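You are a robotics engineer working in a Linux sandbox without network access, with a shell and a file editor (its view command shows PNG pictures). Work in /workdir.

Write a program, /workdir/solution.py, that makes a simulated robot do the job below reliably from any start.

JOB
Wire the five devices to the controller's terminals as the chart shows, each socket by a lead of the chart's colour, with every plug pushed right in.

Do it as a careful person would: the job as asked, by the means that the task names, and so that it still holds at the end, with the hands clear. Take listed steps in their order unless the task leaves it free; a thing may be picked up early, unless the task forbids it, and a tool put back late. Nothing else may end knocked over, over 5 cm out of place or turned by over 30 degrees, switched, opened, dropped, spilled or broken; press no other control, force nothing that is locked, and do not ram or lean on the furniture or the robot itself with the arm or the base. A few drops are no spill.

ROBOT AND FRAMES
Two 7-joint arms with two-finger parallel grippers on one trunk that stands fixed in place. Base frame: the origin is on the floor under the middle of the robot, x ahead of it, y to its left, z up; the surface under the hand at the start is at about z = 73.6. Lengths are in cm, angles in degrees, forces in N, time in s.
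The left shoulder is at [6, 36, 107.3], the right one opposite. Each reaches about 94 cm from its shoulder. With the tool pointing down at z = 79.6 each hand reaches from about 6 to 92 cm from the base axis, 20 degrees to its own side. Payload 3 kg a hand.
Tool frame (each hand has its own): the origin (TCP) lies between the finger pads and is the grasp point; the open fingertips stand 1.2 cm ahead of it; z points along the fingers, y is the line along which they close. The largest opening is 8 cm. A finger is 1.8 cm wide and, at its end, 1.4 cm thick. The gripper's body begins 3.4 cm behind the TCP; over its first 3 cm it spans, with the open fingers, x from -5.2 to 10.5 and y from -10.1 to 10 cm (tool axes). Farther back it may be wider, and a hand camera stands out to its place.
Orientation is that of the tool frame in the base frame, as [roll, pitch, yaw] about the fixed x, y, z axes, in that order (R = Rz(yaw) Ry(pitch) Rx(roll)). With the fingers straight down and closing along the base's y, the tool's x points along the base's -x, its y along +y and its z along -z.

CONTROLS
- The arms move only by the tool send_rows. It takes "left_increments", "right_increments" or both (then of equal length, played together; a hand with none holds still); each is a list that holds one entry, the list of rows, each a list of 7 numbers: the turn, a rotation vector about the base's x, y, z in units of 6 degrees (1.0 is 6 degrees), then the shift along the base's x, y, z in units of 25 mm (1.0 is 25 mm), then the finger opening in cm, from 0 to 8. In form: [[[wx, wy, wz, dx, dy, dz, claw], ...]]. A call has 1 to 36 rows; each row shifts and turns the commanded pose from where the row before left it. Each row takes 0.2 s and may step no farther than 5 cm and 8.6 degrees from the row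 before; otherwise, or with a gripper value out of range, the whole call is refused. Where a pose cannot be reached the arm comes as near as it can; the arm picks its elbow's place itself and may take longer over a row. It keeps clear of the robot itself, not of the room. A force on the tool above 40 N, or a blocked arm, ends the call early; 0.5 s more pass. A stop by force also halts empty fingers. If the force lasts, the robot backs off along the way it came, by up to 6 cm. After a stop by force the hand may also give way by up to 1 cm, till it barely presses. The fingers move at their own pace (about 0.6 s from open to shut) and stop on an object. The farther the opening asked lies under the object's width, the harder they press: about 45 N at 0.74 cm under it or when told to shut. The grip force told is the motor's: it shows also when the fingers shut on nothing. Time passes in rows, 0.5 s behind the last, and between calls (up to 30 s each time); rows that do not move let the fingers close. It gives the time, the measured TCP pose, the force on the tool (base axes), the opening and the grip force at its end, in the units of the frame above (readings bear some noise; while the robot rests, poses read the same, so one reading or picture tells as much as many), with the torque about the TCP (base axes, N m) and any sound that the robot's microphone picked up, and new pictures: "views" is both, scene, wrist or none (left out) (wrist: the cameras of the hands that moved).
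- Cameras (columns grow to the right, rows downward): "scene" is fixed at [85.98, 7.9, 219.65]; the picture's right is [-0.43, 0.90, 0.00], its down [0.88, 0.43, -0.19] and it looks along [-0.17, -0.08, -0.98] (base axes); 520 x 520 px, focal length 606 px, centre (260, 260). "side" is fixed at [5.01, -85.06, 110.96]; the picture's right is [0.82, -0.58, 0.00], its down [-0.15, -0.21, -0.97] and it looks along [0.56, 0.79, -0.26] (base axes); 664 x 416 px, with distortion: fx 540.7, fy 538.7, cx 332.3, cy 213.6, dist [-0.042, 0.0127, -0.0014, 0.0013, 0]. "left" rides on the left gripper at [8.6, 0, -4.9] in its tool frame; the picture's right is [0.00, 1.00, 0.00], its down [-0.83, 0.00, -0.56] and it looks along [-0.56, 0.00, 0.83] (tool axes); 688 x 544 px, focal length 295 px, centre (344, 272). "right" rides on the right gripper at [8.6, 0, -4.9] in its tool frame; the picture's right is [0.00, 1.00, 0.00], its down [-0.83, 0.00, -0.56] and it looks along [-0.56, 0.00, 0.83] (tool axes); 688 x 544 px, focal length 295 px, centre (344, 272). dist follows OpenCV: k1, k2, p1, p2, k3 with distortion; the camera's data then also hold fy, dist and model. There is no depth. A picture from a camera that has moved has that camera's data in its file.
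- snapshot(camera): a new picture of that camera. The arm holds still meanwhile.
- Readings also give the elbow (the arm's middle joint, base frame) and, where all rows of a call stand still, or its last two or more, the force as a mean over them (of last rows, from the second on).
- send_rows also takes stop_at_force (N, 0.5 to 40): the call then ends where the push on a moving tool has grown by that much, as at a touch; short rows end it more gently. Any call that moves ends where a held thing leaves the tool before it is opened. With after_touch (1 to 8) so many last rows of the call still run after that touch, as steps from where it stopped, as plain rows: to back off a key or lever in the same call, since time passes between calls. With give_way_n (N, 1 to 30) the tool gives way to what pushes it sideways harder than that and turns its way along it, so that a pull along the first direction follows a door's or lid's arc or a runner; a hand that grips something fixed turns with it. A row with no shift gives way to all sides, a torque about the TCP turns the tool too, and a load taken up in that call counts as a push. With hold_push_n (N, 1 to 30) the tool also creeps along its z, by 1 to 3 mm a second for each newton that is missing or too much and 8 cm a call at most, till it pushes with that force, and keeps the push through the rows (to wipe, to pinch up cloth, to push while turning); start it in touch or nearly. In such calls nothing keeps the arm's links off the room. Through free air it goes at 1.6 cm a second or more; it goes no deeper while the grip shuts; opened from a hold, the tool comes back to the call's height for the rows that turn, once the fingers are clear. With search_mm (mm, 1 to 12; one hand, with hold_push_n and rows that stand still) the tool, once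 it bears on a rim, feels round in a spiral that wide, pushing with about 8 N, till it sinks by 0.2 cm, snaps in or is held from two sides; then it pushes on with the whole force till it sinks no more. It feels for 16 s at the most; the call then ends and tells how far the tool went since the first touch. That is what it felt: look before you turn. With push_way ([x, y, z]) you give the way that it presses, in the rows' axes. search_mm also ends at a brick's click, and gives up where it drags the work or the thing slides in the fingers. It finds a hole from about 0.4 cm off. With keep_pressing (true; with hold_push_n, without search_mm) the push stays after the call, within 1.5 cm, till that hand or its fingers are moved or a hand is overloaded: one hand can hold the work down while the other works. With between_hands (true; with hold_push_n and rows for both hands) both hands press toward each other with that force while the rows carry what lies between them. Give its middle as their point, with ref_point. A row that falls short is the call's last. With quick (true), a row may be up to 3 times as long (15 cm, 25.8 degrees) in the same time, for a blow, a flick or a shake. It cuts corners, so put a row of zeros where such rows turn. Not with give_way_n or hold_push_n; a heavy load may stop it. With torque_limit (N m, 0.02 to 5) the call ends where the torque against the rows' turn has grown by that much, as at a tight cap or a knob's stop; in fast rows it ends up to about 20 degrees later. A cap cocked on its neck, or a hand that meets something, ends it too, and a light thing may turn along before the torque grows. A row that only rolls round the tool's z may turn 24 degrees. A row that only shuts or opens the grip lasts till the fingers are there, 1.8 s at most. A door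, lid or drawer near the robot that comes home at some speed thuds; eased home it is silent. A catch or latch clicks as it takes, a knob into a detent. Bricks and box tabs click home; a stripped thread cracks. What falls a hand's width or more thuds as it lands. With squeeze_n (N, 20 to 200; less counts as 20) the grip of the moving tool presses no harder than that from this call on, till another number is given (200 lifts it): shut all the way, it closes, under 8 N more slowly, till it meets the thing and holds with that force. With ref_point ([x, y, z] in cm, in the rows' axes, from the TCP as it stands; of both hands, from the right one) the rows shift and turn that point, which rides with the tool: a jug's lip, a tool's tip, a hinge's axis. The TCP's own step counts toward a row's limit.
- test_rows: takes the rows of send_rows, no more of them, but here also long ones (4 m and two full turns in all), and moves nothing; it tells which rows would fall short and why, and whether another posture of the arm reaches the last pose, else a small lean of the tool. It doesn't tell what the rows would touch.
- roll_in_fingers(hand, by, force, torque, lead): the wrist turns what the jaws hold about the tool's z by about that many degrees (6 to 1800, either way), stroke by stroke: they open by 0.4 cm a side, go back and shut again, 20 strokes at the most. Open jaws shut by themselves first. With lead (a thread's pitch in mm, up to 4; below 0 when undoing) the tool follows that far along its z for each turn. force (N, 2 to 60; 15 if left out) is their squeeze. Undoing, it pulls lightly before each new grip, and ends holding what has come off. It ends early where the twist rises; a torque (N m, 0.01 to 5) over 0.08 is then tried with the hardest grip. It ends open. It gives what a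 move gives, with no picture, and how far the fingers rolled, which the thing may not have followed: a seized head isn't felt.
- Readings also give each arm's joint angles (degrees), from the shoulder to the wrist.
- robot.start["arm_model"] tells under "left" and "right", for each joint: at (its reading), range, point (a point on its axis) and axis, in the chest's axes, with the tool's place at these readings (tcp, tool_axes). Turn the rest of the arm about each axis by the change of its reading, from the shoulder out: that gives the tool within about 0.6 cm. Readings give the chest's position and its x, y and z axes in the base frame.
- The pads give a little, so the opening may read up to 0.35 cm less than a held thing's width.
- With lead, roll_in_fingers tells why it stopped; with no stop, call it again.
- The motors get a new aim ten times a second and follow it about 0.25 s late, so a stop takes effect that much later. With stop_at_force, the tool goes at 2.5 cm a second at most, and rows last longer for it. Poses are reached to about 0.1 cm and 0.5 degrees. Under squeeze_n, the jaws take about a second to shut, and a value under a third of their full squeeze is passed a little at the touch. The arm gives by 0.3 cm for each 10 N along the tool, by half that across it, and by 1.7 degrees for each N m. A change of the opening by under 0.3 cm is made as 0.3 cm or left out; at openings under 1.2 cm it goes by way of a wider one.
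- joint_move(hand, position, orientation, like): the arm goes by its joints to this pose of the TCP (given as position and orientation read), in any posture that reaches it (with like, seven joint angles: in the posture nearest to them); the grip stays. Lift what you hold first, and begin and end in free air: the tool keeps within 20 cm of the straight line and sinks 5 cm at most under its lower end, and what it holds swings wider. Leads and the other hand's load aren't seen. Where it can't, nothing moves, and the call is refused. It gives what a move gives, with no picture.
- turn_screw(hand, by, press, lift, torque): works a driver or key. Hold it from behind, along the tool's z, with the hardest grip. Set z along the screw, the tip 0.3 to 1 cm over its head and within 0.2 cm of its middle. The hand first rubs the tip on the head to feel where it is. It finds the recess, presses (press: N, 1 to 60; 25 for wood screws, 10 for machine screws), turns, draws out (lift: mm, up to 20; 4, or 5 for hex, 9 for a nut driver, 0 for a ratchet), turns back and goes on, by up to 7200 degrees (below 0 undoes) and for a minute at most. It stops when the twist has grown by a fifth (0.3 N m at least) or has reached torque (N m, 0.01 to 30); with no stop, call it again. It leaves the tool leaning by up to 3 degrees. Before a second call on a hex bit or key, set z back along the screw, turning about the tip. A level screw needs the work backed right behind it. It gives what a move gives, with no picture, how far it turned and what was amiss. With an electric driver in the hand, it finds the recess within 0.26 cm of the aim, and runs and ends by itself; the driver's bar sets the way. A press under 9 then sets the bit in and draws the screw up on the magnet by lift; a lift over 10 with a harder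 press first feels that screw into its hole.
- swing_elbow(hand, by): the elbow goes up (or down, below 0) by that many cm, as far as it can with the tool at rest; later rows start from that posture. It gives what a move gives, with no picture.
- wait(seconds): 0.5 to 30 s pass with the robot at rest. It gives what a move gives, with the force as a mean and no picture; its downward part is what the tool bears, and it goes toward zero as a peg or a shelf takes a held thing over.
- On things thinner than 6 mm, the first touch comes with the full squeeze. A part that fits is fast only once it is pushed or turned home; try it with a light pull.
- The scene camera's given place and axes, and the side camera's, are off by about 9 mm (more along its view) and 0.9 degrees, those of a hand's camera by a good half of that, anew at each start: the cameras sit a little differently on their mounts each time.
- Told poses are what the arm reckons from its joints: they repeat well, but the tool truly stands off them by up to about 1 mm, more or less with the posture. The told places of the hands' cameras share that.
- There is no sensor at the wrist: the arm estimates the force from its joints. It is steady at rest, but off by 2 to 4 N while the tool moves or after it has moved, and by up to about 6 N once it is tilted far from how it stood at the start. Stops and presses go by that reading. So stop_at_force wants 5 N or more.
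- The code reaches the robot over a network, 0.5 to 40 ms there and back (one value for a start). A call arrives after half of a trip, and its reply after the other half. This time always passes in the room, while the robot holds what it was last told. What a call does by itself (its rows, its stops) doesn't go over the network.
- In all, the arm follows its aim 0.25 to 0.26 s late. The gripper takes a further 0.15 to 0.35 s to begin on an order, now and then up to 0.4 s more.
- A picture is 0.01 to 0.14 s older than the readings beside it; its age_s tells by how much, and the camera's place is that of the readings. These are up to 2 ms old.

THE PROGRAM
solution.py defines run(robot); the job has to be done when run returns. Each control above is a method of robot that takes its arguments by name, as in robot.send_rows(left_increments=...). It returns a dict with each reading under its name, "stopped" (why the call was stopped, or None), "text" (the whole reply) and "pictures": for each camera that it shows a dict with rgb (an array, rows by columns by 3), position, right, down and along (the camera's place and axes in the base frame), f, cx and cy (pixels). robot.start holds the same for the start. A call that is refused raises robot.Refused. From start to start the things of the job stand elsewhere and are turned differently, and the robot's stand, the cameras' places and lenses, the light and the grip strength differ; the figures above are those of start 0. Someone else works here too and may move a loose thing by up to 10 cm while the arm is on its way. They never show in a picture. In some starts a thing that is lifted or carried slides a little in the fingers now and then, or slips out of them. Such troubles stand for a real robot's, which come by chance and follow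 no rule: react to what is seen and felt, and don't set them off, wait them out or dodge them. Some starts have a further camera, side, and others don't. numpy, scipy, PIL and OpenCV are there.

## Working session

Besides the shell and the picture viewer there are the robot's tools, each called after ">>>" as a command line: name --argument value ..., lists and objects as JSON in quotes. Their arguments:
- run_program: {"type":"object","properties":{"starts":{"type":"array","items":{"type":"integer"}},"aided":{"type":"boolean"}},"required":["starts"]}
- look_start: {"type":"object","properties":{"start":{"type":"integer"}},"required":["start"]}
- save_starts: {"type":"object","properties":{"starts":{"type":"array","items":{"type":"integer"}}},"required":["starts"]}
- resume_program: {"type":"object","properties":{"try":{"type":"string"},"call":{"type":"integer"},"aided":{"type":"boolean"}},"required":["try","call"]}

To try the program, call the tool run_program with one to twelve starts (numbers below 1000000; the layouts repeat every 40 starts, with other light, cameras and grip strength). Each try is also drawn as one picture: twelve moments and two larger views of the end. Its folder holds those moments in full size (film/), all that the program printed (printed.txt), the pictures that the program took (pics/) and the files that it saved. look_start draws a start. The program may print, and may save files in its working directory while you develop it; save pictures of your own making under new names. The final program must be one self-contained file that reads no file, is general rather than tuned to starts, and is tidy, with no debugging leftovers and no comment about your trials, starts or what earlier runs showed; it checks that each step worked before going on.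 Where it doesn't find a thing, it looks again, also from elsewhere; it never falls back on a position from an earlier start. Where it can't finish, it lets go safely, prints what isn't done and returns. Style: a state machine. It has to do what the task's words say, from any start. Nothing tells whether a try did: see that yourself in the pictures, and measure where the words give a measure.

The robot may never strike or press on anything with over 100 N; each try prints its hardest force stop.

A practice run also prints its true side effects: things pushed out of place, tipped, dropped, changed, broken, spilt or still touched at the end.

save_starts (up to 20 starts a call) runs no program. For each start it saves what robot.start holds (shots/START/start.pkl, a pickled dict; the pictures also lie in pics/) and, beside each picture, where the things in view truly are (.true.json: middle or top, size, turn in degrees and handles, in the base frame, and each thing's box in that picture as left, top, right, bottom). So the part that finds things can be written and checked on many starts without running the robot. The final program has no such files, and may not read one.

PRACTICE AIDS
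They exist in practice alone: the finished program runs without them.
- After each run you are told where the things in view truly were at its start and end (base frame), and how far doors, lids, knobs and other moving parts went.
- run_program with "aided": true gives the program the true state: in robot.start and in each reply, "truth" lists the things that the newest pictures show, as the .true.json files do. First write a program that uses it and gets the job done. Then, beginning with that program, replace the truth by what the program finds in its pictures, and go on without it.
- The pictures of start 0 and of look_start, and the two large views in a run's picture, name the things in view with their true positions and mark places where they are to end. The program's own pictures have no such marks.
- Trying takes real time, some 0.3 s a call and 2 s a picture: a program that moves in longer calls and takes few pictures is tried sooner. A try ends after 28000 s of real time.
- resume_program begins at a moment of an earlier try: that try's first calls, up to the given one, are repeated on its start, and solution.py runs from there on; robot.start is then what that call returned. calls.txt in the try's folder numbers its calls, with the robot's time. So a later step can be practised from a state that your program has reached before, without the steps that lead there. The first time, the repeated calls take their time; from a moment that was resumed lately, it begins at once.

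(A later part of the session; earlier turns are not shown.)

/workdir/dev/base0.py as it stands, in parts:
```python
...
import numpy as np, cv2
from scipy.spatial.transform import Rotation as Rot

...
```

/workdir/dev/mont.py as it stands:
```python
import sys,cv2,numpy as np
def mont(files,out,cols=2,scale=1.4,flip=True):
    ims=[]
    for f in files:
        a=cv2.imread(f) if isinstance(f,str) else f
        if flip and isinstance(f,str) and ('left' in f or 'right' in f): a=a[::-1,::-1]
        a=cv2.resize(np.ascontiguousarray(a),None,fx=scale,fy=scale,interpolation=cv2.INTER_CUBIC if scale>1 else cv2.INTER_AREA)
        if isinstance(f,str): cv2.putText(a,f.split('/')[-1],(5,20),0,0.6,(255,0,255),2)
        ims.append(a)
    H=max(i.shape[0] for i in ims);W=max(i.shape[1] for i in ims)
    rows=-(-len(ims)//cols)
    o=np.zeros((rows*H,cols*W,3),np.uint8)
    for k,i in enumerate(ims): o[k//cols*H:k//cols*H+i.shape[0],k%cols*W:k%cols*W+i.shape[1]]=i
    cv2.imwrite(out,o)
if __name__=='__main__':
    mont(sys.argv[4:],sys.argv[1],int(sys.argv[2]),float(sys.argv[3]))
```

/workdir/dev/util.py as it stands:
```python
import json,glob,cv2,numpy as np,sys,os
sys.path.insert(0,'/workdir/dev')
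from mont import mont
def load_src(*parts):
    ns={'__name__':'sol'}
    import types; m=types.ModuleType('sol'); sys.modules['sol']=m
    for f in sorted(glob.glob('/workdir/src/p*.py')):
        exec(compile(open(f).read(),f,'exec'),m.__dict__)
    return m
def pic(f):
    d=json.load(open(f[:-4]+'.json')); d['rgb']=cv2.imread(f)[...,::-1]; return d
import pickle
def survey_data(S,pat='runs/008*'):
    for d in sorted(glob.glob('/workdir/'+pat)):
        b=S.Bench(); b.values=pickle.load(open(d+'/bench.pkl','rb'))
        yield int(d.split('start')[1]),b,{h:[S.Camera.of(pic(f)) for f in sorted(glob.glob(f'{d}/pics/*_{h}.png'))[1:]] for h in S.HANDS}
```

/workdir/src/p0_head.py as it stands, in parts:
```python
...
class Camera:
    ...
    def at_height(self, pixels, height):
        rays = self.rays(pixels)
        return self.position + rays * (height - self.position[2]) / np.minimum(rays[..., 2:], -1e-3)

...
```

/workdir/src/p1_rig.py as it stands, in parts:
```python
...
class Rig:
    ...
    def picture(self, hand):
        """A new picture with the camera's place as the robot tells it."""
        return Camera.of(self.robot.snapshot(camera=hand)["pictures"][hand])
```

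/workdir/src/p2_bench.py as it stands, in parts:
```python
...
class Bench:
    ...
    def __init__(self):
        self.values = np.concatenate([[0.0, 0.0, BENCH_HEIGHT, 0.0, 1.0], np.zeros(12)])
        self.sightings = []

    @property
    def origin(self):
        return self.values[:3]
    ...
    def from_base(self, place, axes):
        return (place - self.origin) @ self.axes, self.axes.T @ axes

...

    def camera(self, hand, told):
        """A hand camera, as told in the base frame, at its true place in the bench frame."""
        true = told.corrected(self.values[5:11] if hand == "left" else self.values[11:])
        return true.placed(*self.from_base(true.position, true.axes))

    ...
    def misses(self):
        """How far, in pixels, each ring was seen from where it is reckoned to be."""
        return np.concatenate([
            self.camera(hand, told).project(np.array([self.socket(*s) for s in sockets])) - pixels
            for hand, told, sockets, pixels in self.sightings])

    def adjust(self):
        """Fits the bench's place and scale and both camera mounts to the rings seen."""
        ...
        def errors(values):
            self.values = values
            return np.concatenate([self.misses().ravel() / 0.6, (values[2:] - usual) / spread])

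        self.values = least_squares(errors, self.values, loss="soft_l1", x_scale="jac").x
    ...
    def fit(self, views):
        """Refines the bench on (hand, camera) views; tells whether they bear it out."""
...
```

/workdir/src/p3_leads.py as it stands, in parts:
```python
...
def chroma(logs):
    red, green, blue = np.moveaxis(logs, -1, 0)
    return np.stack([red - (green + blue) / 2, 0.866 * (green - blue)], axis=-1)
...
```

```bash
cd /workdir && cat > dev/t_col.py <<'E'
from util import *
np.set_printoptions(suppress=True,precision=2,linewidth=200)
S=load_src()
ims=[]
px=np.stack(np.mgrid[:544,:688][::-1],-1)
for n,b,V in survey_data(S):
    for h in S.HANDS:
        o=[]
        for k in (0,2,4,5,6,8):
            c=b.camera(h,V[h][k]); P=c.at_height(px,0)
            m=(P[...,0]>-23)&(P[...,0]<35)&(np.abs(P[...,1])<60)&~((np.abs(P[...,1])<27)&(P[...,0]>-1))&(px[...,1]<340)
            w=np.median(np.log(c.rgb[m]+10.),0); o.append('%5.2f %5.2f %3d|'%(*S.chroma(w),np.exp(w.mean())))
        print('%2d'%n,h[0],*o)
        if h=='left': ims.append(np.ascontiguousarray(V[h][6].rgb[370::-1,::-1,::-1]))
mont(ims,'tmp/a.png',3,.95)
E
python3 dev/t_col.py
```

```text
10 l -0.09 -0.03  98| -0.07 -0.04  90| -0.10 -0.07 102| -0.09 -0.07 104| -0.09 -0.05 107| -0.08 -0.02 107|
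10 r -0.12 -0.09 101| -0.14 -0.10  90| -0.16 -0.13  79| -0.15 -0.13  94| -0.14 -0.12  97| -0.16 -0.11  87|
17 l -0.01 -0.05 108|  0.01 -0.04  98| -0.01 -0.06 123| -0.03 -0.06 114| -0.01 -0.05 114| -0.00 -0.04 107|
17 r  0.00  0.02 112| -0.01  0.02  89| -0.03  0.00  86| -0.02  0.00  96| -0.01  0.02 111|  0.01  0.05  87|
20 l -0.04 -0.05  97| -0.05 -0.05  93| -0.06 -0.08  93| -0.07 -0.08  97| -0.05 -0.06  97| -0.03 -0.06  91|
20 r -0.10 -0.09  81| -0.11 -0.08  76| -0.13 -0.09  70| -0.12 -0.10  77| -0.11 -0.09  87| -0.10 -0.08  72|
23 l  0.05  0.02  90|  0.07  0.01  78|  0.02 -0.02 100|  0.02 -0.02  96|  0.03  0.02  88|  0.06  0.04  80|
23 r -0.04  0.04  81| -0.04  0.04  61| -0.04  0.02  68| -0.04  0.04  69| -0.03  0.05  75| -0.02  0.04  62|
 3 l -0.06 -0.07 125| -0.03 -0.06 119| -0.08 -0.09 127| -0.08 -0.08 142| -0.06 -0.07 129| -0.06 -0.06 113|
 3 r -0.07 -0.02 104| -0.07 -0.03  93| -0.08 -0.05  92| -0.09 -0.03 102| -0.07 -0.03 104| -0.07 -0.03  93|
40 l  0.01 -0.03 110|  0.02 -0.02 104|  0.02 -0.02 111|  0.00 -0.03 111|  0.00 -0.02 115|  0.00 -0.02 106|
40 r -0.01 -0.05 113| -0.03 -0.05  96| -0.05 -0.06  91| -0.04 -0.06  97| -0.01 -0.05 102| -0.02 -0.05  99|
 6 l -0.14 -0.12 107| -0.14 -0.12 107| -0.13 -0.12 100| -0.14 -0.12  95| -0.16 -0.13 102| -0.14 -0.12  99|
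 6 r -0.05 -0.01  96| -0.07 -0.03  93| -0.05 -0.02  96| -0.05 -0.02  93| -0.06 -0.02  98| -0.06 -0.01  85|
 8 l -0.10 -0.05 114| -0.06 -0.06 104| -0.11 -0.06 125| -0.10 -0.07 111| -0.08 -0.05 107| -0.10 -0.05 109|
 8 r -0.04  0.01 100| -0.03  0.02  93| -0.05 -0.01  90| -0.06  0.00  98| -0.04  0.01 108| -0.04  0.00  90|
```

View /workdir/tmp/a.png

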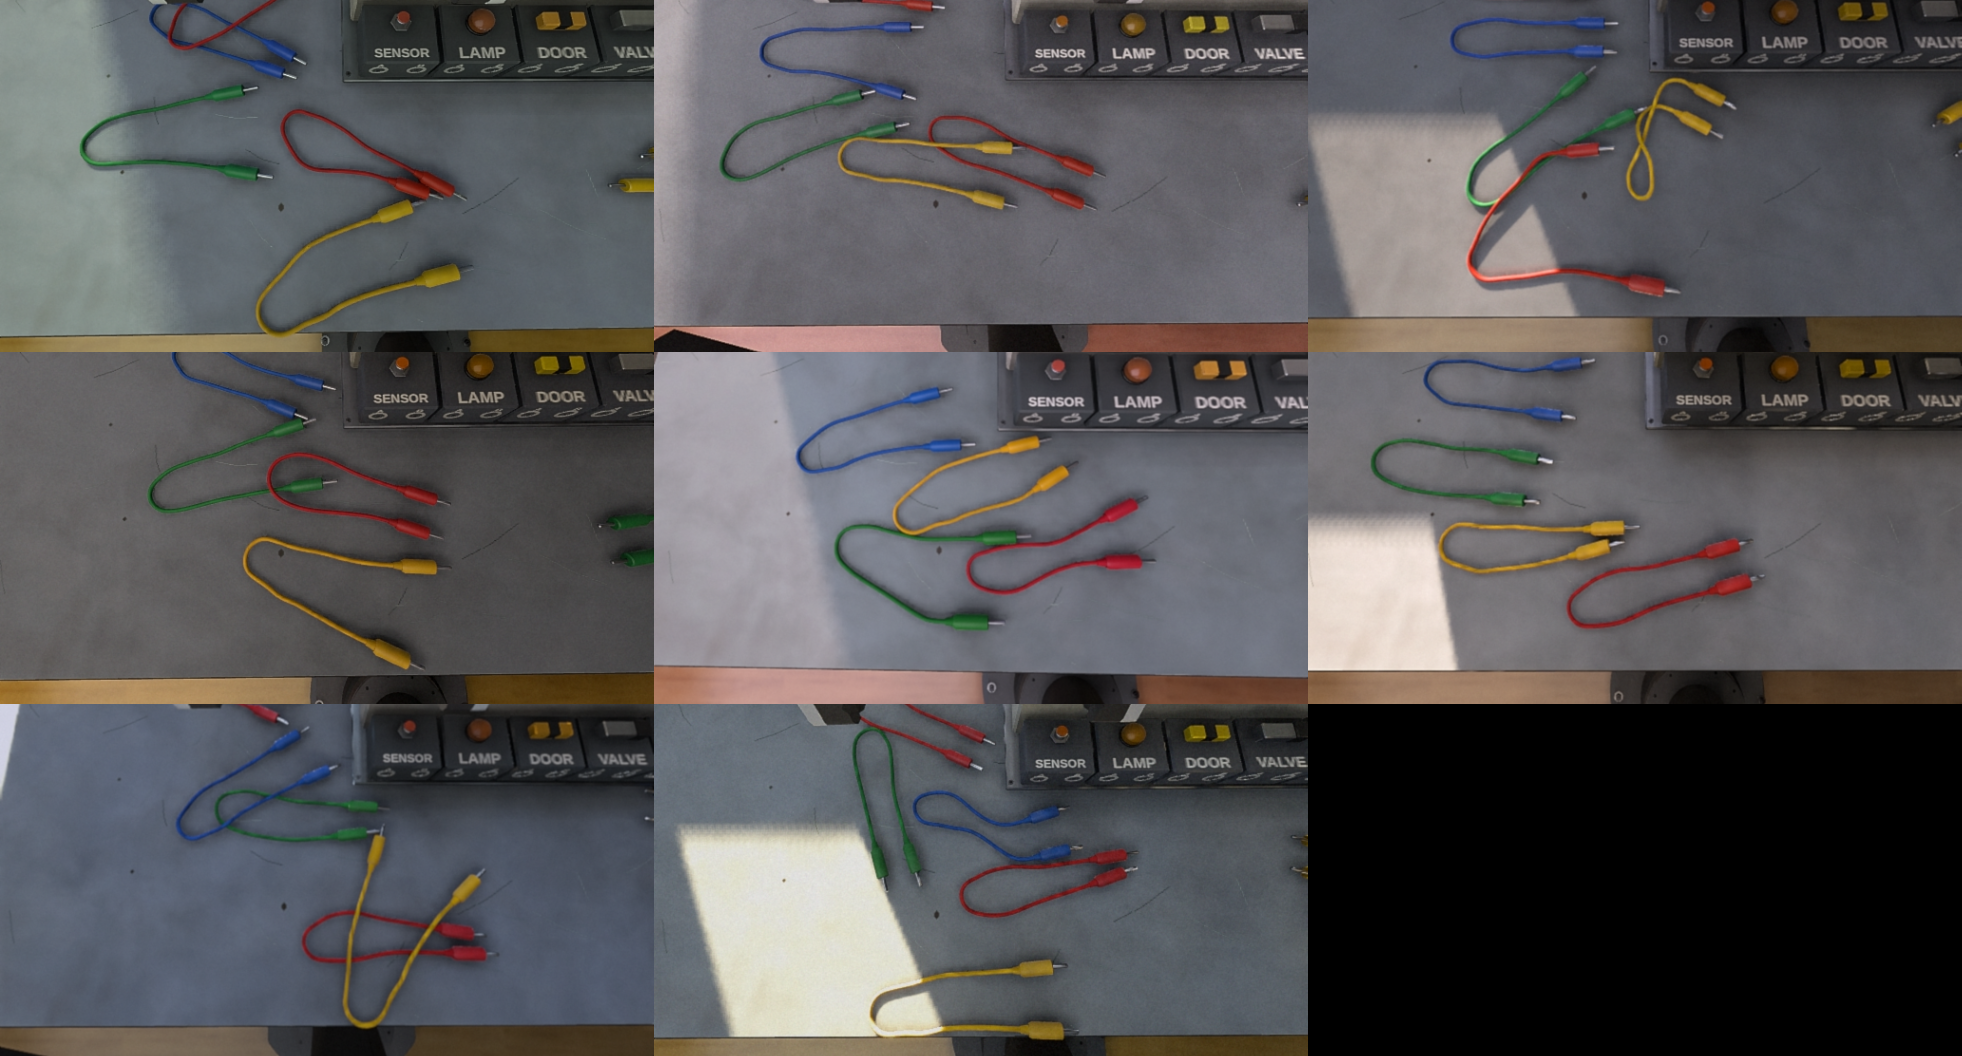

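```bash
cd /workdir && cat > src/p0_head.py <<'E'
"""Wires five devices to a controller with ten patch leads, as its chart shows.

Lengths are in cm and angles in degrees. Most of the work is done in the bench
frame: its origin lies on the bench under the middle of the devices' front, x
points into the sockets, y to the left and z up.
"""
import itertools
import math
import re
from dataclasses import dataclass, field, replace

import cv2
import numpy as np
from scipy import ndimage
from scipy.optimize import least_squares, linear_sum_assignment, minimize
from scipy.spatial import ConvexHull, cKDTree
from scipy.spatial.transform import Rotation

HANDS = ("left", "right")
SIDE = {"left": 1, "right": -1}
OTHER = {"left": "right", "right": "left"}
RED, YELLOW, GREEN, BLUE = COLOURS = range(4)
COLOUR_NAMES = ("red", "yellow", "green", "blue")
HUES = np.array([0.0, 50.0, 135.0, 214.0])
HUE_SPREAD = np.array([25.0, 25.0, 40.0, 30.0])
PALEST = np.array([0.38, 0.42, 0.25, 0.32])

# The equipment, at its nominal size; its true scale is measured.
DEVICE_ROW, TERMINAL_ROW = 0, 1
TERMINAL_COLOURS = [RED] * 2 + [YELLOW] * 2 + [GREEN] * 3 + [BLUE] * 3
BENCH_HEIGHT, BENCH_FRONT, BENCH_BACK, BENCH_SIDE = 74.0, -23.3, 42.0, 61.0
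PITCH, ROW_DEPTH, ROW_HEIGHT = 3.7, (0.0, 6.43), (3.3, 10.11)
RING_RADII, HOLE_RADIUS = (0.62, 0.95), 0.27
UNIT_BOXES = (((-0.6, 13.4), 20.5, 0.6), ((0.0, 6.4), 18.4, 5.2),
              ((1.8, 6.4), 16.5, 6.8), ((6.4, 12.9), 19.1, 12.9))  # depth, half width, top
CHART_LEAN, CHART_HALF_WIDTH, CHART_LENGTH = 30.0, 22.6, 32.8
CHART_COLUMNS = np.add.outer(8.72 * np.arange(2, -3, -1), [1.97, -1.97]).ravel()

# A plug, as radii at distances behind the front of its barrel.
BARREL = np.array([[0.0, 0.54], [0.1, 0.62], [2.85, 0.62], [3.3, 0.45]])
NECK = np.array([[3.2, 0.38], [4.0, 0.27], [4.7, 0.17]])
PLUG_RADIUS, PLUG_MIDDLE, PLUG_END, PIN_LENGTH = 0.62, 1.6, 4.0, 1.6
CABLE_RADIUS, CABLE_LENGTH = 0.2, 29.0

# The robot.
ROW_TIME, ROW_TURN, ROWS_PER_CALL = 0.2, 7.5, 36
FAST, CARRYING, SLOW = 23.0, 14.0, 2.5
WIDE_OPEN = 8.0
CAMERA_ON_TOOL = np.array([8.6, 0.0, -4.9])
FINGER_CORNER = np.array([0.88, 0.0, 1.0])

DOWN = np.diag([-1.0, 1.0, -1.0])
UP = np.array([0.0, 0.0, 1.0])
INWARD = np.array([1.0, 0.0, 0.0])


# ---------------------------------------------------------------- geometry and pictures

def turn(axis, degrees):
    return Rotation.from_euler(axis, degrees, degrees=True).as_matrix()


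def heading(yaw, pitch=0.0):
    yaw, pitch = math.radians(yaw), math.radians(pitch)
    level = math.cos(pitch)
    return np.array([level * math.cos(yaw), level * math.sin(yaw), math.sin(pitch)])


def facing(yaw, pitch=0.0):
    """The axes ahead, left and up of something that points this way."""
    return np.column_stack([heading(yaw, pitch), heading(yaw + 90), heading(yaw, pitch + 90)])


def tool_axes(yaw=0.0, tilt=0.0):
    """Fingers down with the camera behind them, facing `yaw`; `tilt` swings them ahead."""
    return facing(yaw, tilt) @ DOWN


def bearing(vectors):
    return np.degrees(np.arctan2(vectors[..., 1], vectors[..., 0]))


def wrap(degrees):
    return (degrees + 180.0) % 360.0 - 180.0


def length(vectors):
    return np.linalg.norm(vectors, axis=-1)


def lattice(*ranges):
    """All combinations of the values, one to a row."""
    return np.stack(np.meshgrid(*ranges, indexing="ij"), axis=-1).reshape(-1, len(ranges))


def sample(image, pixels):
    """Bilinear values of an image at (column, row) pairs; zero outside it."""
    flat = np.asarray(pixels, np.float32).reshape(-1, 2)
    grid = np.pad(flat, ((0, 256 - len(flat) % 256), (0, 0))).reshape(-1, 256, 2)
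    values = cv2.remap(image, grid, None, cv2.INTER_LINEAR).reshape((-1,) + image.shape[2:])
    return values[:len(flat)].reshape(pixels.shape[:-1] + image.shape[2:])


def chroma(rgb):
    red, green, blue = np.moveaxis(rgb, -1, 0)
    return np.stack([red - (green + blue) / 2, 0.866 * (green - blue)], axis=-1)


def nearest_colour(logs):
    return int(np.abs(wrap(bearing(chroma(logs)) - HUES)).argmin())


def colour_cover(rgb, grey):
    """For each of the leads' colours, the share of each pixel that it covers."""
    balanced = (cv2.GaussianBlur(rgb.astype(np.float32), (0, 0), 0.6) + 10) / (grey + 10)
    tint = chroma(np.log(balanced))
    hue, purity, amount = bearing(tint), length(tint), length(chroma(np.sqrt(balanced)))
    covers = []
    for colour in COLOURS:
        alike = np.abs(wrap(hue - HUES[colour])) < HUE_SPREAD[colour]
        own = (amount * alike * np.clip(4 * purity / PALEST[colour] - 3, 0, 1)).astype(np.float32)
        full = np.maximum(cv2.dilate(own, np.ones((5, 5))), 0.5 * PALEST[colour])
        covers.append(np.clip(2 * own / full - 0.5, 0, 1))
    return np.array(covers, np.float32)


class Camera:
    """A pinhole camera with its picture; the columns of `axes` are right, down and along."""

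    def __init__(self, rgb, position, axes, focal, centre):
        self.rgb, self.position, self.axes = rgb, position, axes
        self.focal, self.centre = focal, centre

    @classmethod
    def of(cls, picture):
        axes = np.column_stack([picture[key] for key in ("right", "down", "along")])
        return cls(np.ascontiguousarray(picture["rgb"], np.uint8),
                   np.array(picture["position"], float), Rotation.from_matrix(axes).as_matrix(),
                   picture["f"], np.array([picture["cx"], picture["cy"]]) - 0.5)

    def placed(self, position, axes):
        return Camera(self.rgb, position, axes, self.focal, self.centre)

    def corrected(self, mount):
        """The camera shifted and turned on its mount, in its own axes."""
        spin = Rotation.from_rotvec(mount[3:], degrees=True).as_matrix()
        return self.placed(self.position + self.axes @ mount[:3], self.axes @ spin)

    def depth(self, points):
        return (points - self.position) @ self.axes[:, 2]

    def project(self, points):
        local = (points - self.position) @ self.axes
        return self.centre + self.focal * local[..., :2] / np.maximum(local[..., 2:], 0.1)

    def sees(self, points, margin=0.0):
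        pixels = self.project(points)
        size = np.array(self.rgb.shape[1::-1]) - 1
        return np.all((pixels >= margin) & (pixels <= size - margin), axis=-1)

    def at_height(self, pixels, height):
        rays = (pixels - self.centre) / self.focal @ self.axes[:, :2].T + self.axes[:, 2]
        return self.position + rays * (height - self.position[2]) / np.minimum(rays[..., 2:], -1e-3)

    def read(self, image, points):
        return sample(image, self.project(points))


class Solid:
    """A convex obstacle."""

    def __init__(self, corners):
        self.corners = corners
        self.faces = np.unique(ConvexHull(corners).equations.round(6), axis=0)

    def gap(self, points):
        return (points @ self.faces[:, :3].T + self.faces[:, 3]).max(axis=-1)
E
python3 - <<'E'
p='/workdir/src/p2_bench.py'; s=open(p).read()
s=s.replace('''        self.sightings = []

    @property
    def origin''','''        self.sightings, self.finger_sightings = [], []
        self.solids, self.grey = [], {}

    @property
    def origin''')
s=s.replace('''    def camera(self, hand, told):''','''    def mount(self, hand):
        return self.values[5:11] if hand == "left" else self.values[11:]

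    def camera(self, hand, told):''')
s=s.replace('told.corrected(self.values[5:11] if hand == "left" else self.values[11:])','told.corrected(self.mount(hand))')
s=s.replace('''            return np.concatenate([self.misses().ravel() / 0.6, (values[2:] - usual) / spread])
''','''            fingers = [told.corrected(self.mount(hand)).project(FINGER_CORNER) - pixel
                       for hand, told, pixel in self.finger_sightings]
            return np.concatenate([self.misses().ravel() / 0.6, (values[2:] - usual) / spread,
                                   *fingers * 8])
''')
s=s.rstrip('\n')+'''

    def sight_fingers(self, hand, views, opening):
        """Notes where the fingertips show in views whose cameras are told in the tool's frame."""
        camera = views[0].corrected(self.mount(hand))
        slopes = np.abs([np.gradient(ndimage.gaussian_filter(np.log(view.rgb.mean(axis=2) + 20), 1))
                         for view in views])
        down, across = np.sqrt(slopes).mean(axis=0).astype(np.float32)
        shifts = lattice(*[np.arange(-8.0, 8.1, 0.25)] * 2)[:, None]
        half = opening / 2
        ends = lattice([0.0], np.outer([-1, 1], half + np.linspace(0.2, 1.2, 6)).ravel(), [0.0])
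        faces = lattice([0.0], [-half, half], np.linspace(-0.6, -0.15, 6))
        scores = sum(sample(slope, camera.project(FINGER_CORNER + points) + shifts).mean(axis=1)
                     for slope, points in ((down, ends), (across, faces)))
        pixel = camera.project(FINGER_CORNER) + shifts[scores.argmax(), 0]
        self.finger_sightings.append((hand, views[0], pixel))

    def measure_grey(self, hand, told):
        camera = self.camera(hand, told)
        points = lattice(np.arange(BENCH_FRONT + 1, -2), np.arange(-BENCH_SIDE, BENCH_SIDE), [0.0])
        self.grey[hand] = np.median(camera.read(camera.rgb, points[camera.sees(points)]), axis=0)

    def outline_unit(self):
        self.solids = [Solid(self.scale * lattice(depth, (-half, half), (0.0, top)))
                       for depth, half, top in UNIT_BOXES]

    def gap(self, points):
        """About how far the points are from the unit and the chart."""
        return np.min([solid.gap(points) for solid in self.solids], axis=0)


def inside_edge(points):
    """How far the points lie inside the bench's edges."""
    x, y = points[..., 0], points[..., 1]
    return np.min([x - BENCH_FRONT, BENCH_BACK - x, BENCH_SIDE - np.abs(y)], axis=0)


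# ---------------------------------------------------------------- the chart

def on_chart(place, spots):
    """Bench points for (left, up) spots on a chart that stands at (x, y, yaw, scale)."""
    x, y, yaw, scale = place
    return np.array([x, y, 0.0]) + scale * spots @ facing(yaw, -CHART_LEAN)[:, 1:].T


def find_chart(sights):
    """The place of the chart, from its ten coloured bars, and how well they match."""
    bars = lattice(CHART_COLUMNS, (18.7, 21.4, 24.1))
    around = np.vstack([lattice(CHART_COLUMNS, (17.6, 25.2)),
                        lattice(np.add.outer(CHART_COLUMNS, (-1.6, 1.6)).ravel(), (19.0, 23.7))])
    images = [(sight.camera, cv2.GaussianBlur(sight.coloured, (0, 0), 2.0)) for sight in sights]

    def match(place, shifts=np.zeros((1, 1, 3))):
        return np.mean([camera.read(image, on_chart(place, bars) + shifts).mean(axis=1)
                        - camera.read(image, on_chart(place, around) + shifts).mean(axis=1)
                        for camera, image in images], axis=0)

    shifts = lattice(np.arange(10.0, 36.0, 0.8), np.arange(-22.0, 22.0, 0.6), [0.0])[:, None]
    tries = [(match((0.0, 0.0, yaw, 1.0), shifts), yaw) for yaw in range(-27, 28, 3)]
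    scores, yaw = max(tries, key=lambda each: each[0].max())
    guess = np.array([*shifts[scores.argmax(), 0, :2], yaw, 1.0])
    simplex = guess + np.vstack([np.zeros(4), np.diag([0.5, 0.5, 2.0, -0.02])])
    best = minimize(lambda place: -match(place)[0], guess, method="Nelder-Mead",
                    options={"initial_simplex": simplex})
    return best.x, -best.fun


def chart_stand(place):
    board = on_chart(place, lattice((-CHART_HALF_WIDTH, CHART_HALF_WIDTH), (0.0, CHART_LENGTH)))
    return Solid(np.vstack([board, board * (1, 1, 0) + 6.0 * heading(place[2])]))


def number_likeness(chart_camera, place, column, label_camera, label, scale):
    """How much a number on the chart looks like the number printed at `label`."""
    spots = lattice(np.arange(-24, 25) * 0.09, np.arange(-19, 20) * 0.09).reshape(49, 39, 2)
    number = chart_camera.read(chart_camera.rgb, on_chart(place, spots + (column, 26.06)))
    flat = scale * LABEL_SIZE * spots[5:-5, 4:-4] @ np.array([[0.0, 1.0, 0.0], [1.0, 0.0, 0.0]])
    printed = label_camera.read(label_camera.rgb, label + flat)
    return cv2.matchTemplate(number[..., 1], printed[..., 1], cv2.TM_CCOEFF_NORMED).max()
'''
open(p,'w').write(s)
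E
cat > src/p3_leads.py <<'E'


# ---------------------------------------------------------------- plugs and cables

@dataclass(eq=False)
class Plug:
    """A plug, placed by the middle of its barrel; its pin points along yaw and pitch."""
    colour: int
    scale: float
    middle: np.ndarray
    yaw: float
    pitch: float = 0.0

    def point(self, behind):
        """The point on the axis that lies so many nominal cm behind the barrel's front."""
        along = self.scale * (PLUG_MIDDLE - np.asarray(behind))
        return self.middle + np.multiply.outer(along, heading(self.yaw, self.pitch))

    def moved(self, change):
        """The plug shifted ahead, left and up, and turned in yaw and pitch."""
        return replace(self, middle=self.middle + facing(self.yaw) @ change[:3],
                       yaw=self.yaw + change[3], pitch=self.pitch + change[4])

    def hulls(self, camera):
        """The outlines of barrel and neck in a picture."""
        angles = np.arange(16) * math.pi / 8
        circle = np.column_stack([np.cos(angles), np.sin(angles)])
        circle = self.scale * circle @ facing(self.yaw, self.pitch)[:, 1:].T
        for part in (BARREL, NECK):
            rings = self.point(part[:, 0])[:, None] + part[:, 1, None, None] * circle
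            pixels = camera.project(rings).reshape(-1, 2)
            yield pixels[cv2.convexHull(pixels.astype(np.float32), returnPoints=False)[:, 0]]

    def outside(self, camera, pixels):
        """How many pixels each of `pixels` lies outside the plug's outline."""
        distances = []
        for hull in self.hulls(camera):
            edges = np.roll(hull, -1, axis=0) - hull
            normals = edges[:, ::-1] * (1, -1) / np.maximum(length(edges), 1e-9)[:, None]
            distances.append((pixels @ normals.T - np.sum(normals * hull, axis=1)).max(axis=1))
        return np.min(distances, axis=0)


class Sight:
    """A hand camera's picture, sorted into the leads' colours."""

    def __init__(self, bench, hand, told, fingertips):
        self.bench, self.camera = bench, bench.camera(hand, told)
        self.cover = colour_cover(told.rgb, bench.grey[hand])
        self.coloured = self.cover.max(axis=0)
        self.finger_row = int(self.camera.project(fingertips)[1]) - 3
        self.pixels = np.stack(np.indices(self.coloured.shape)[::-1], axis=-1)

    def around(self, plug):
        """The pixels on and about a plug that no other colour hides, and their cover."""
        corners = np.vstack(list(plug.hulls(self.camera)))
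        margin = 0.35 * self.camera.focal / max(self.camera.depth(plug.middle), 5.0) + 1
        left, top = np.maximum(corners.min(axis=0) - margin, 0).astype(int)
        right, bottom = np.maximum(corners.max(axis=0) + margin + 1, 0).astype(int)
        pixels = self.pixels[top:bottom, left:right].reshape(-1, 2)
        own = self.cover[plug.colour, top:bottom, left:right].ravel()
        hidden = self.coloured[top:bottom, left:right].ravel() > own + 0.2
        front, end = self.camera.project(plug.point([0.0, PLUG_END + 0.1]))
        keep = ~hidden & ((pixels - end) @ (front - end) > 0)
        keep &= plug.outside(self.camera, pixels) < margin
        return pixels[keep], own[keep]

    def agreement(self, plug):
        """The shares of the plug's outline that its colour fills, and that it spills over."""
        pixels, own = self.around(plug)
        outside = plug.outside(self.camera, pixels)
        inner, outer = own[outside < -0.7], own[outside > 1.2]
        barrel = next(plug.hulls(self.camera)).astype(np.float32)
        area = max(len(inner), 0.55 * cv2.contourArea(barrel), 1.0)
        return inner.sum() / area, outer.sum() / max(len(outer), 1)

    def shows(self, plug):
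        filled, spilt = self.agreement(plug)
        return filled > 0.85 and spilt < 0.45


def fit_plug(sights, guess, spread):
    """The plug near `guess` that fits the pictures best; `spread` is how far off it may be."""
    plug, change = guess, np.zeros(5)
    for softness in (2.0, 0.6):
        patches = [(sight.camera, *sight.around(plug)) for sight in sights]

        def errors(values):
            moved = guess.moved(values * spread)
            return np.concatenate([values] + [
                expit(-moved.outside(camera, pixels) / softness) - own
                for camera, pixels, own in patches])

        change = least_squares(errors, change, ftol=1e-3, max_nfev=15).x
        plug = guess.moved(change * spread)
    return plug


class Scene:
    """What a sight shows of the leads that lie on the bench."""

    def __init__(self, sight, seated):
        self.sight, self.camera, self.bench = sight, sight.camera, sight.bench
        self.ground = self.camera.at_height(sight.pixels, 0.4)
        near = length(self.ground - self.camera.position) < 2.0 * self.camera.position[2]
        open_view = ((inside_edge(self.ground) > 0) & near).astype(np.uint8)
        open_view[sight.finger_row:] = 0
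        hulls = [self.camera.project(solid.corners) for solid in self.bench.solids]
        for hull in hulls + [hull for plug in seated for hull in plug.hulls(self.camera)]:
            cv2.fillConvexPoly(open_view, cv2.convexHull(hull.round().astype(np.int32)), 0)
        self.open_view = open_view.astype(np.float32)
        self.plugs = [plug for colour in COLOURS for plug in self.find_plugs(colour)]

    def rough_plugs(self, colour):
        """Places and yaws at which the colour has about a plug's shape, the likeliest first."""
        cover = self.sight.cover[colour]
        solid = cv2.morphologyEx(cover, cv2.MORPH_CLOSE, np.ones((2, 2))) * self.open_view > 0.5
        radius = cv2.distanceTransform(solid.astype(np.uint8), cv2.DIST_L2, 5)
        thick = radius * self.camera.depth(self.ground) / self.camera.focal > 0.42
        spots = self.camera.at_height(self.sight.pixels[thick], PLUG_RADIUS * self.bench.scale)
        spots = spots[np.unique(np.round(spots / 0.2), axis=0, return_index=True)[1]][:1500]
        along = np.linspace(-1.2, 1.2, 5)
        template = ((0.4, along, (-0.35, 0.0, 0.35)), (0.15, (-2.7, -2.3, -1.9), [0.0]),
                    (-0.15, (2.2, 2.6), (-0.2, 0.2)), (-0.2, along, (-1.0, 1.0)),
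                    (-0.1, (-2.7, -2.3), (-0.7, 0.7)))
        yaws = np.arange(-180.0, 180.0, 7.5)
        scores = 0.0
        for weight, ahead, left in template:
            offsets = [self.bench.scale * lattice(ahead, left, [0.0]) @ facing(y).T for y in yaws]
            scores += weight * self.camera.read(cover, spots[:, None, None] + offsets).mean(axis=2)
        best = scores.max(axis=1)
        return [(spots[k], yaws[scores[k].argmax()]) for k in np.argsort(-best) if best[k] > 0.3]

    def find_plugs(self, colour):
        plugs, tried = [], []
        for spot, yaw in self.rough_plugs(colour):
            if any(length(other.point([0.6, 1.6, 2.6]) - spot).min() < 0.85 for other in tried):
                continue
            guesses = [Plug(colour, self.bench.scale, spot, yaw + flip) for flip in (0.0, 180.0)]
            plug = max((fit_plug([self.sight], guess, LYING_SPREAD) for guess in guesses),
                       key=lambda each: np.subtract(*self.sight.agreement(each)))
            tried += [guesses[0], plug]
            if self.sight.shows(plug) and all(length(p.middle - plug.middle) > 0.8 for p in plugs):
                plugs.append(plug)
        return plugs
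E
sed -i 's/^from scipy.spatial.transform import Rotation/&\nfrom scipy.special import expit/; s/^CABLE_RADIUS, CABLE_LENGTH = 0.2, 29.0/&\nLYING_SPREAD = np.array([0.6, 0.6, 0.03, 20.0, 1.0])/' src/p0_head.py
cat >> dev/util.py <<'E'
CAX=np.array([[0,1,0],[-.829,0,-.559],[-.559,0,.829]]).T
def tool_of(S,told):
    st=tool_of.__dict__.setdefault('st',pickle.load(open('/workdir/shots/0/start.pkl','rb')))
    c0=S.Camera.of(st['pictures']['left']); T=S.DOWN
    cp=(c0.position-st['left_position'])@T; ax=T.T@c0.axes
    R=told.axes@ax.T
    return told.position-R@cp,R
def sight(S,b,h,told):
    p,R=b.from_base(*tool_of(S,told)); return S.Sight(b,h,told,p+R@S.FINGER_CORNER)
PAL=np.array([[0,0,255],[0,255,255],[0,255,0],[255,80,0]])
def draw(S,s,plugs=(),k=2,mask=False,lines=()):
    im=np.ascontiguousarray(s.camera.rgb[...,::-1])
    if mask: im=np.clip(im*.3+np.einsum('chw,cd->hwd',s.cover,PAL)*.7,0,255).astype('u1')
    im=cv2.resize(im,None,fx=k,fy=k,interpolation=cv2.INTER_CUBIC)
    I=lambda q:np.round(((np.asarray(q)+.5)*k-.5)*8).astype('i4')
    for p in plugs:
        for hl in p.hulls(s.camera): cv2.polylines(im,[I(hl)],True,(255,255,255),1,cv2.LINE_AA,3)
        cv2.polylines(im,[I(s.camera.project(p.point([0,-1.6])))],False,(255,0,255),1,cv2.LINE_AA,3)
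    for l in lines: cv2.polylines(im,[I(s.camera.project(l))],False,(255,255,255),1,cv2.LINE_AA,3)
    return np.ascontiguousarray(im[::-1,::-1])
E
cat > dev/t_cal.py <<'E'
from util import *
import time
np.set_printoptions(suppress=True,precision=2,linewidth=200)
S=load_src(); out={}; ims=[]
for n,b,V in survey_data(S):
    views=[(h,V[h][k]) for h in S.HANDS for k in (0,1,2,6,7)]
    b.fit(views); v=b.values.copy()
    for h in S.HANDS:
        cs=[]
        for k in (7,8):
            c=V[h][k]; p,R=tool_of(S,c); cs.append(c.placed((c.position-p)@R,R.T@c.axes))
        b.sight_fingers(h,cs,2.0); b.measure_grey(h,V[h][6])
    b.adjust(); b.outline_unit()
    t=time.time(); ss=[sight(S,b,h,V[h][4]) for h in S.HANDS]; place,sc=S.find_chart(ss)
    b.solids.append(S.chart_stand(place))
    print(n,(b.values-v)[[0,1,2,5,6,7,11,12,13]],b.scale.round(3),place,sc.round(2),round(time.time()-t,1))
    out[n]=(b.values,b.grey,place)
    if n in (40,8):
        c=b.camera('left',V['left'][3]); g=S.lattice(np.arange(13.5,6,-.025),np.arange(20,-10,-.025),[12.8]).reshape(300,1200,3)*b.scale
        ims.append(np.ascontiguousarray(c.read(c.rgb,g)[...,::-1])); c=ss[1].camera; ims.append(np.ascontiguousarray(c.read(c.rgb,g)[...,::-1]))
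        c=b.camera('left',V['left'][2]); g=S.lattice([6.43],np.arange(20,-10,-.025),np.arange(13.5,8.5,-.025)).reshape(1200,200,3).transpose(1,0,2)*b.scale
        if n==8: ims.append(np.ascontiguousarray(c.read(c.rgb,g)[...,::-1]))
pickle.dump(out,open('tmp/d008.pkl','wb')); mont(ims,'tmp/a.png',1,.8)
E
python3 dev/t_cal.py
```

```text
10 [-0.01 -0.02 -0.03 -0.04 -0.05  0.02 -0.04 -0.02  0.03] 1.006 [19.66 11.88  9.19  0.95] 0.72 0.4
17 [-0.   -0.01 -0.01 -0.03 -0.03  0.01 -0.01  0.01  0.  ] 0.957 [ 15.17   0.07 -15.79   0.98] 0.21 0.5
20 [-0.02 -0.01  0.   -0.09 -0.03  0.02  0.04 -0.01  0.02] 0.99 [18.06 -2.74  4.33  0.99] 0.84 0.4
23 [ 0.02  0.04 -0.01  0.1  -0.01  0.03 -0.01  0.03 -0.03] 1.003 [15.29 17.23 -4.05  0.99] 0.2 0.5
3 [ 0.   -0.   -0.03  0.02 -0.06  0.03 -0.05 -0.    0.02] 1.025 [ 24.34 -20.52   1.71   0.92] 0.5 0.5
40 [-0.02  0.01 -0.03  0.01 -0.08  0.05  0.01 -0.    0.01] 1.024 [16.83 -6.4  -3.37  1.  ] 0.88 0.4
6 [-0.01 -0.   -0.04  0.04 -0.05  0.02 -0.05 -0.01  0.  ] 0.956 [21.04  5.23 -8.55  0.99] 0.82 0.4
8 [-0.01 -0.03 -0.05 -0.06 -0.08  0.04 -0.07 -0.02  0.04] 0.955 [ 19.43 -12.91  -8.92   0.95] 0.69 0.4
```

View /workdir/tmp/a.png

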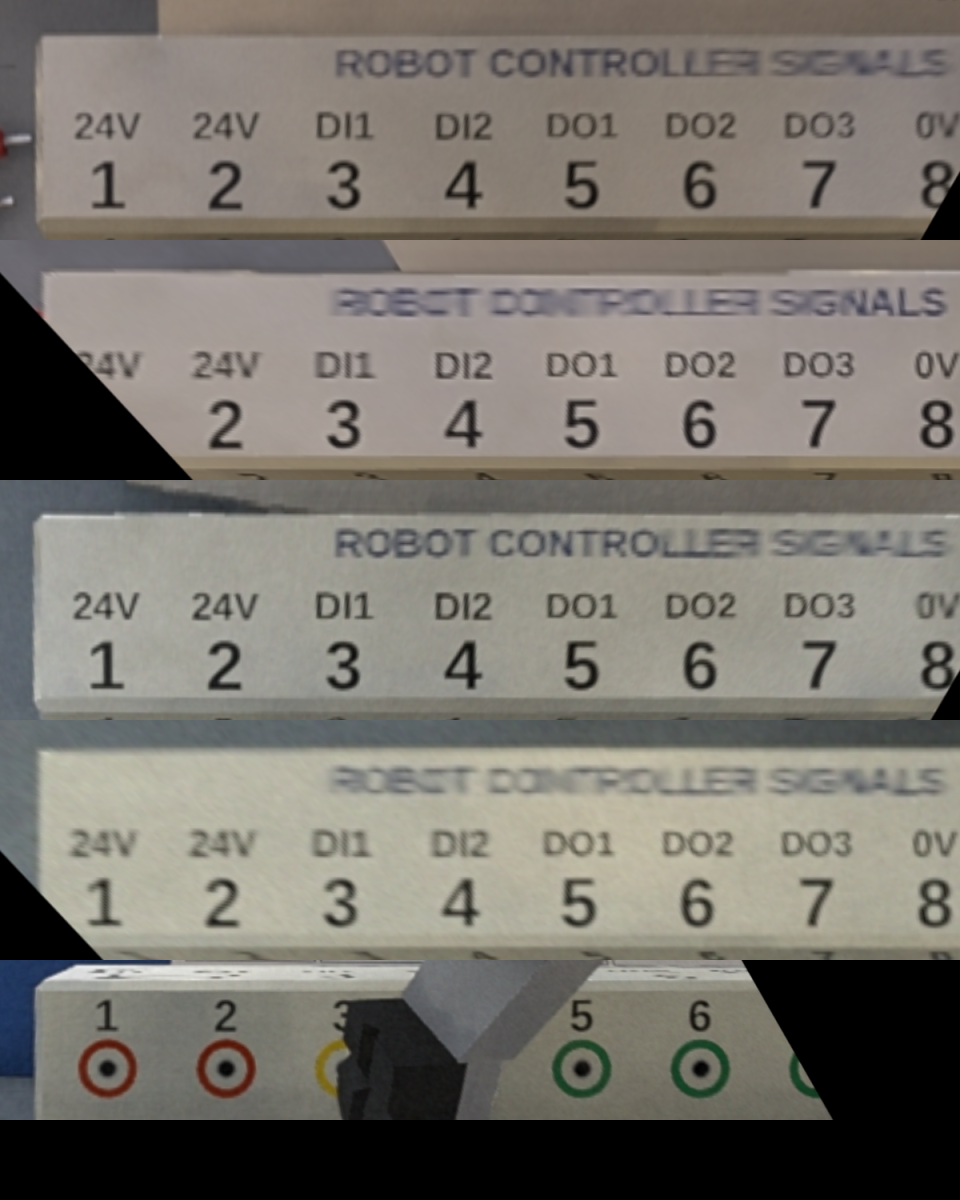

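```bash
cd /workdir && python3 dev/mont.py tmp/a.png 4 .6 $(for n in 17 23 3 8; do ls runs/008_start$n/pics/018_left.png runs/008_start$n/pics/019_right.png; done)
```

```text
(no output)
```

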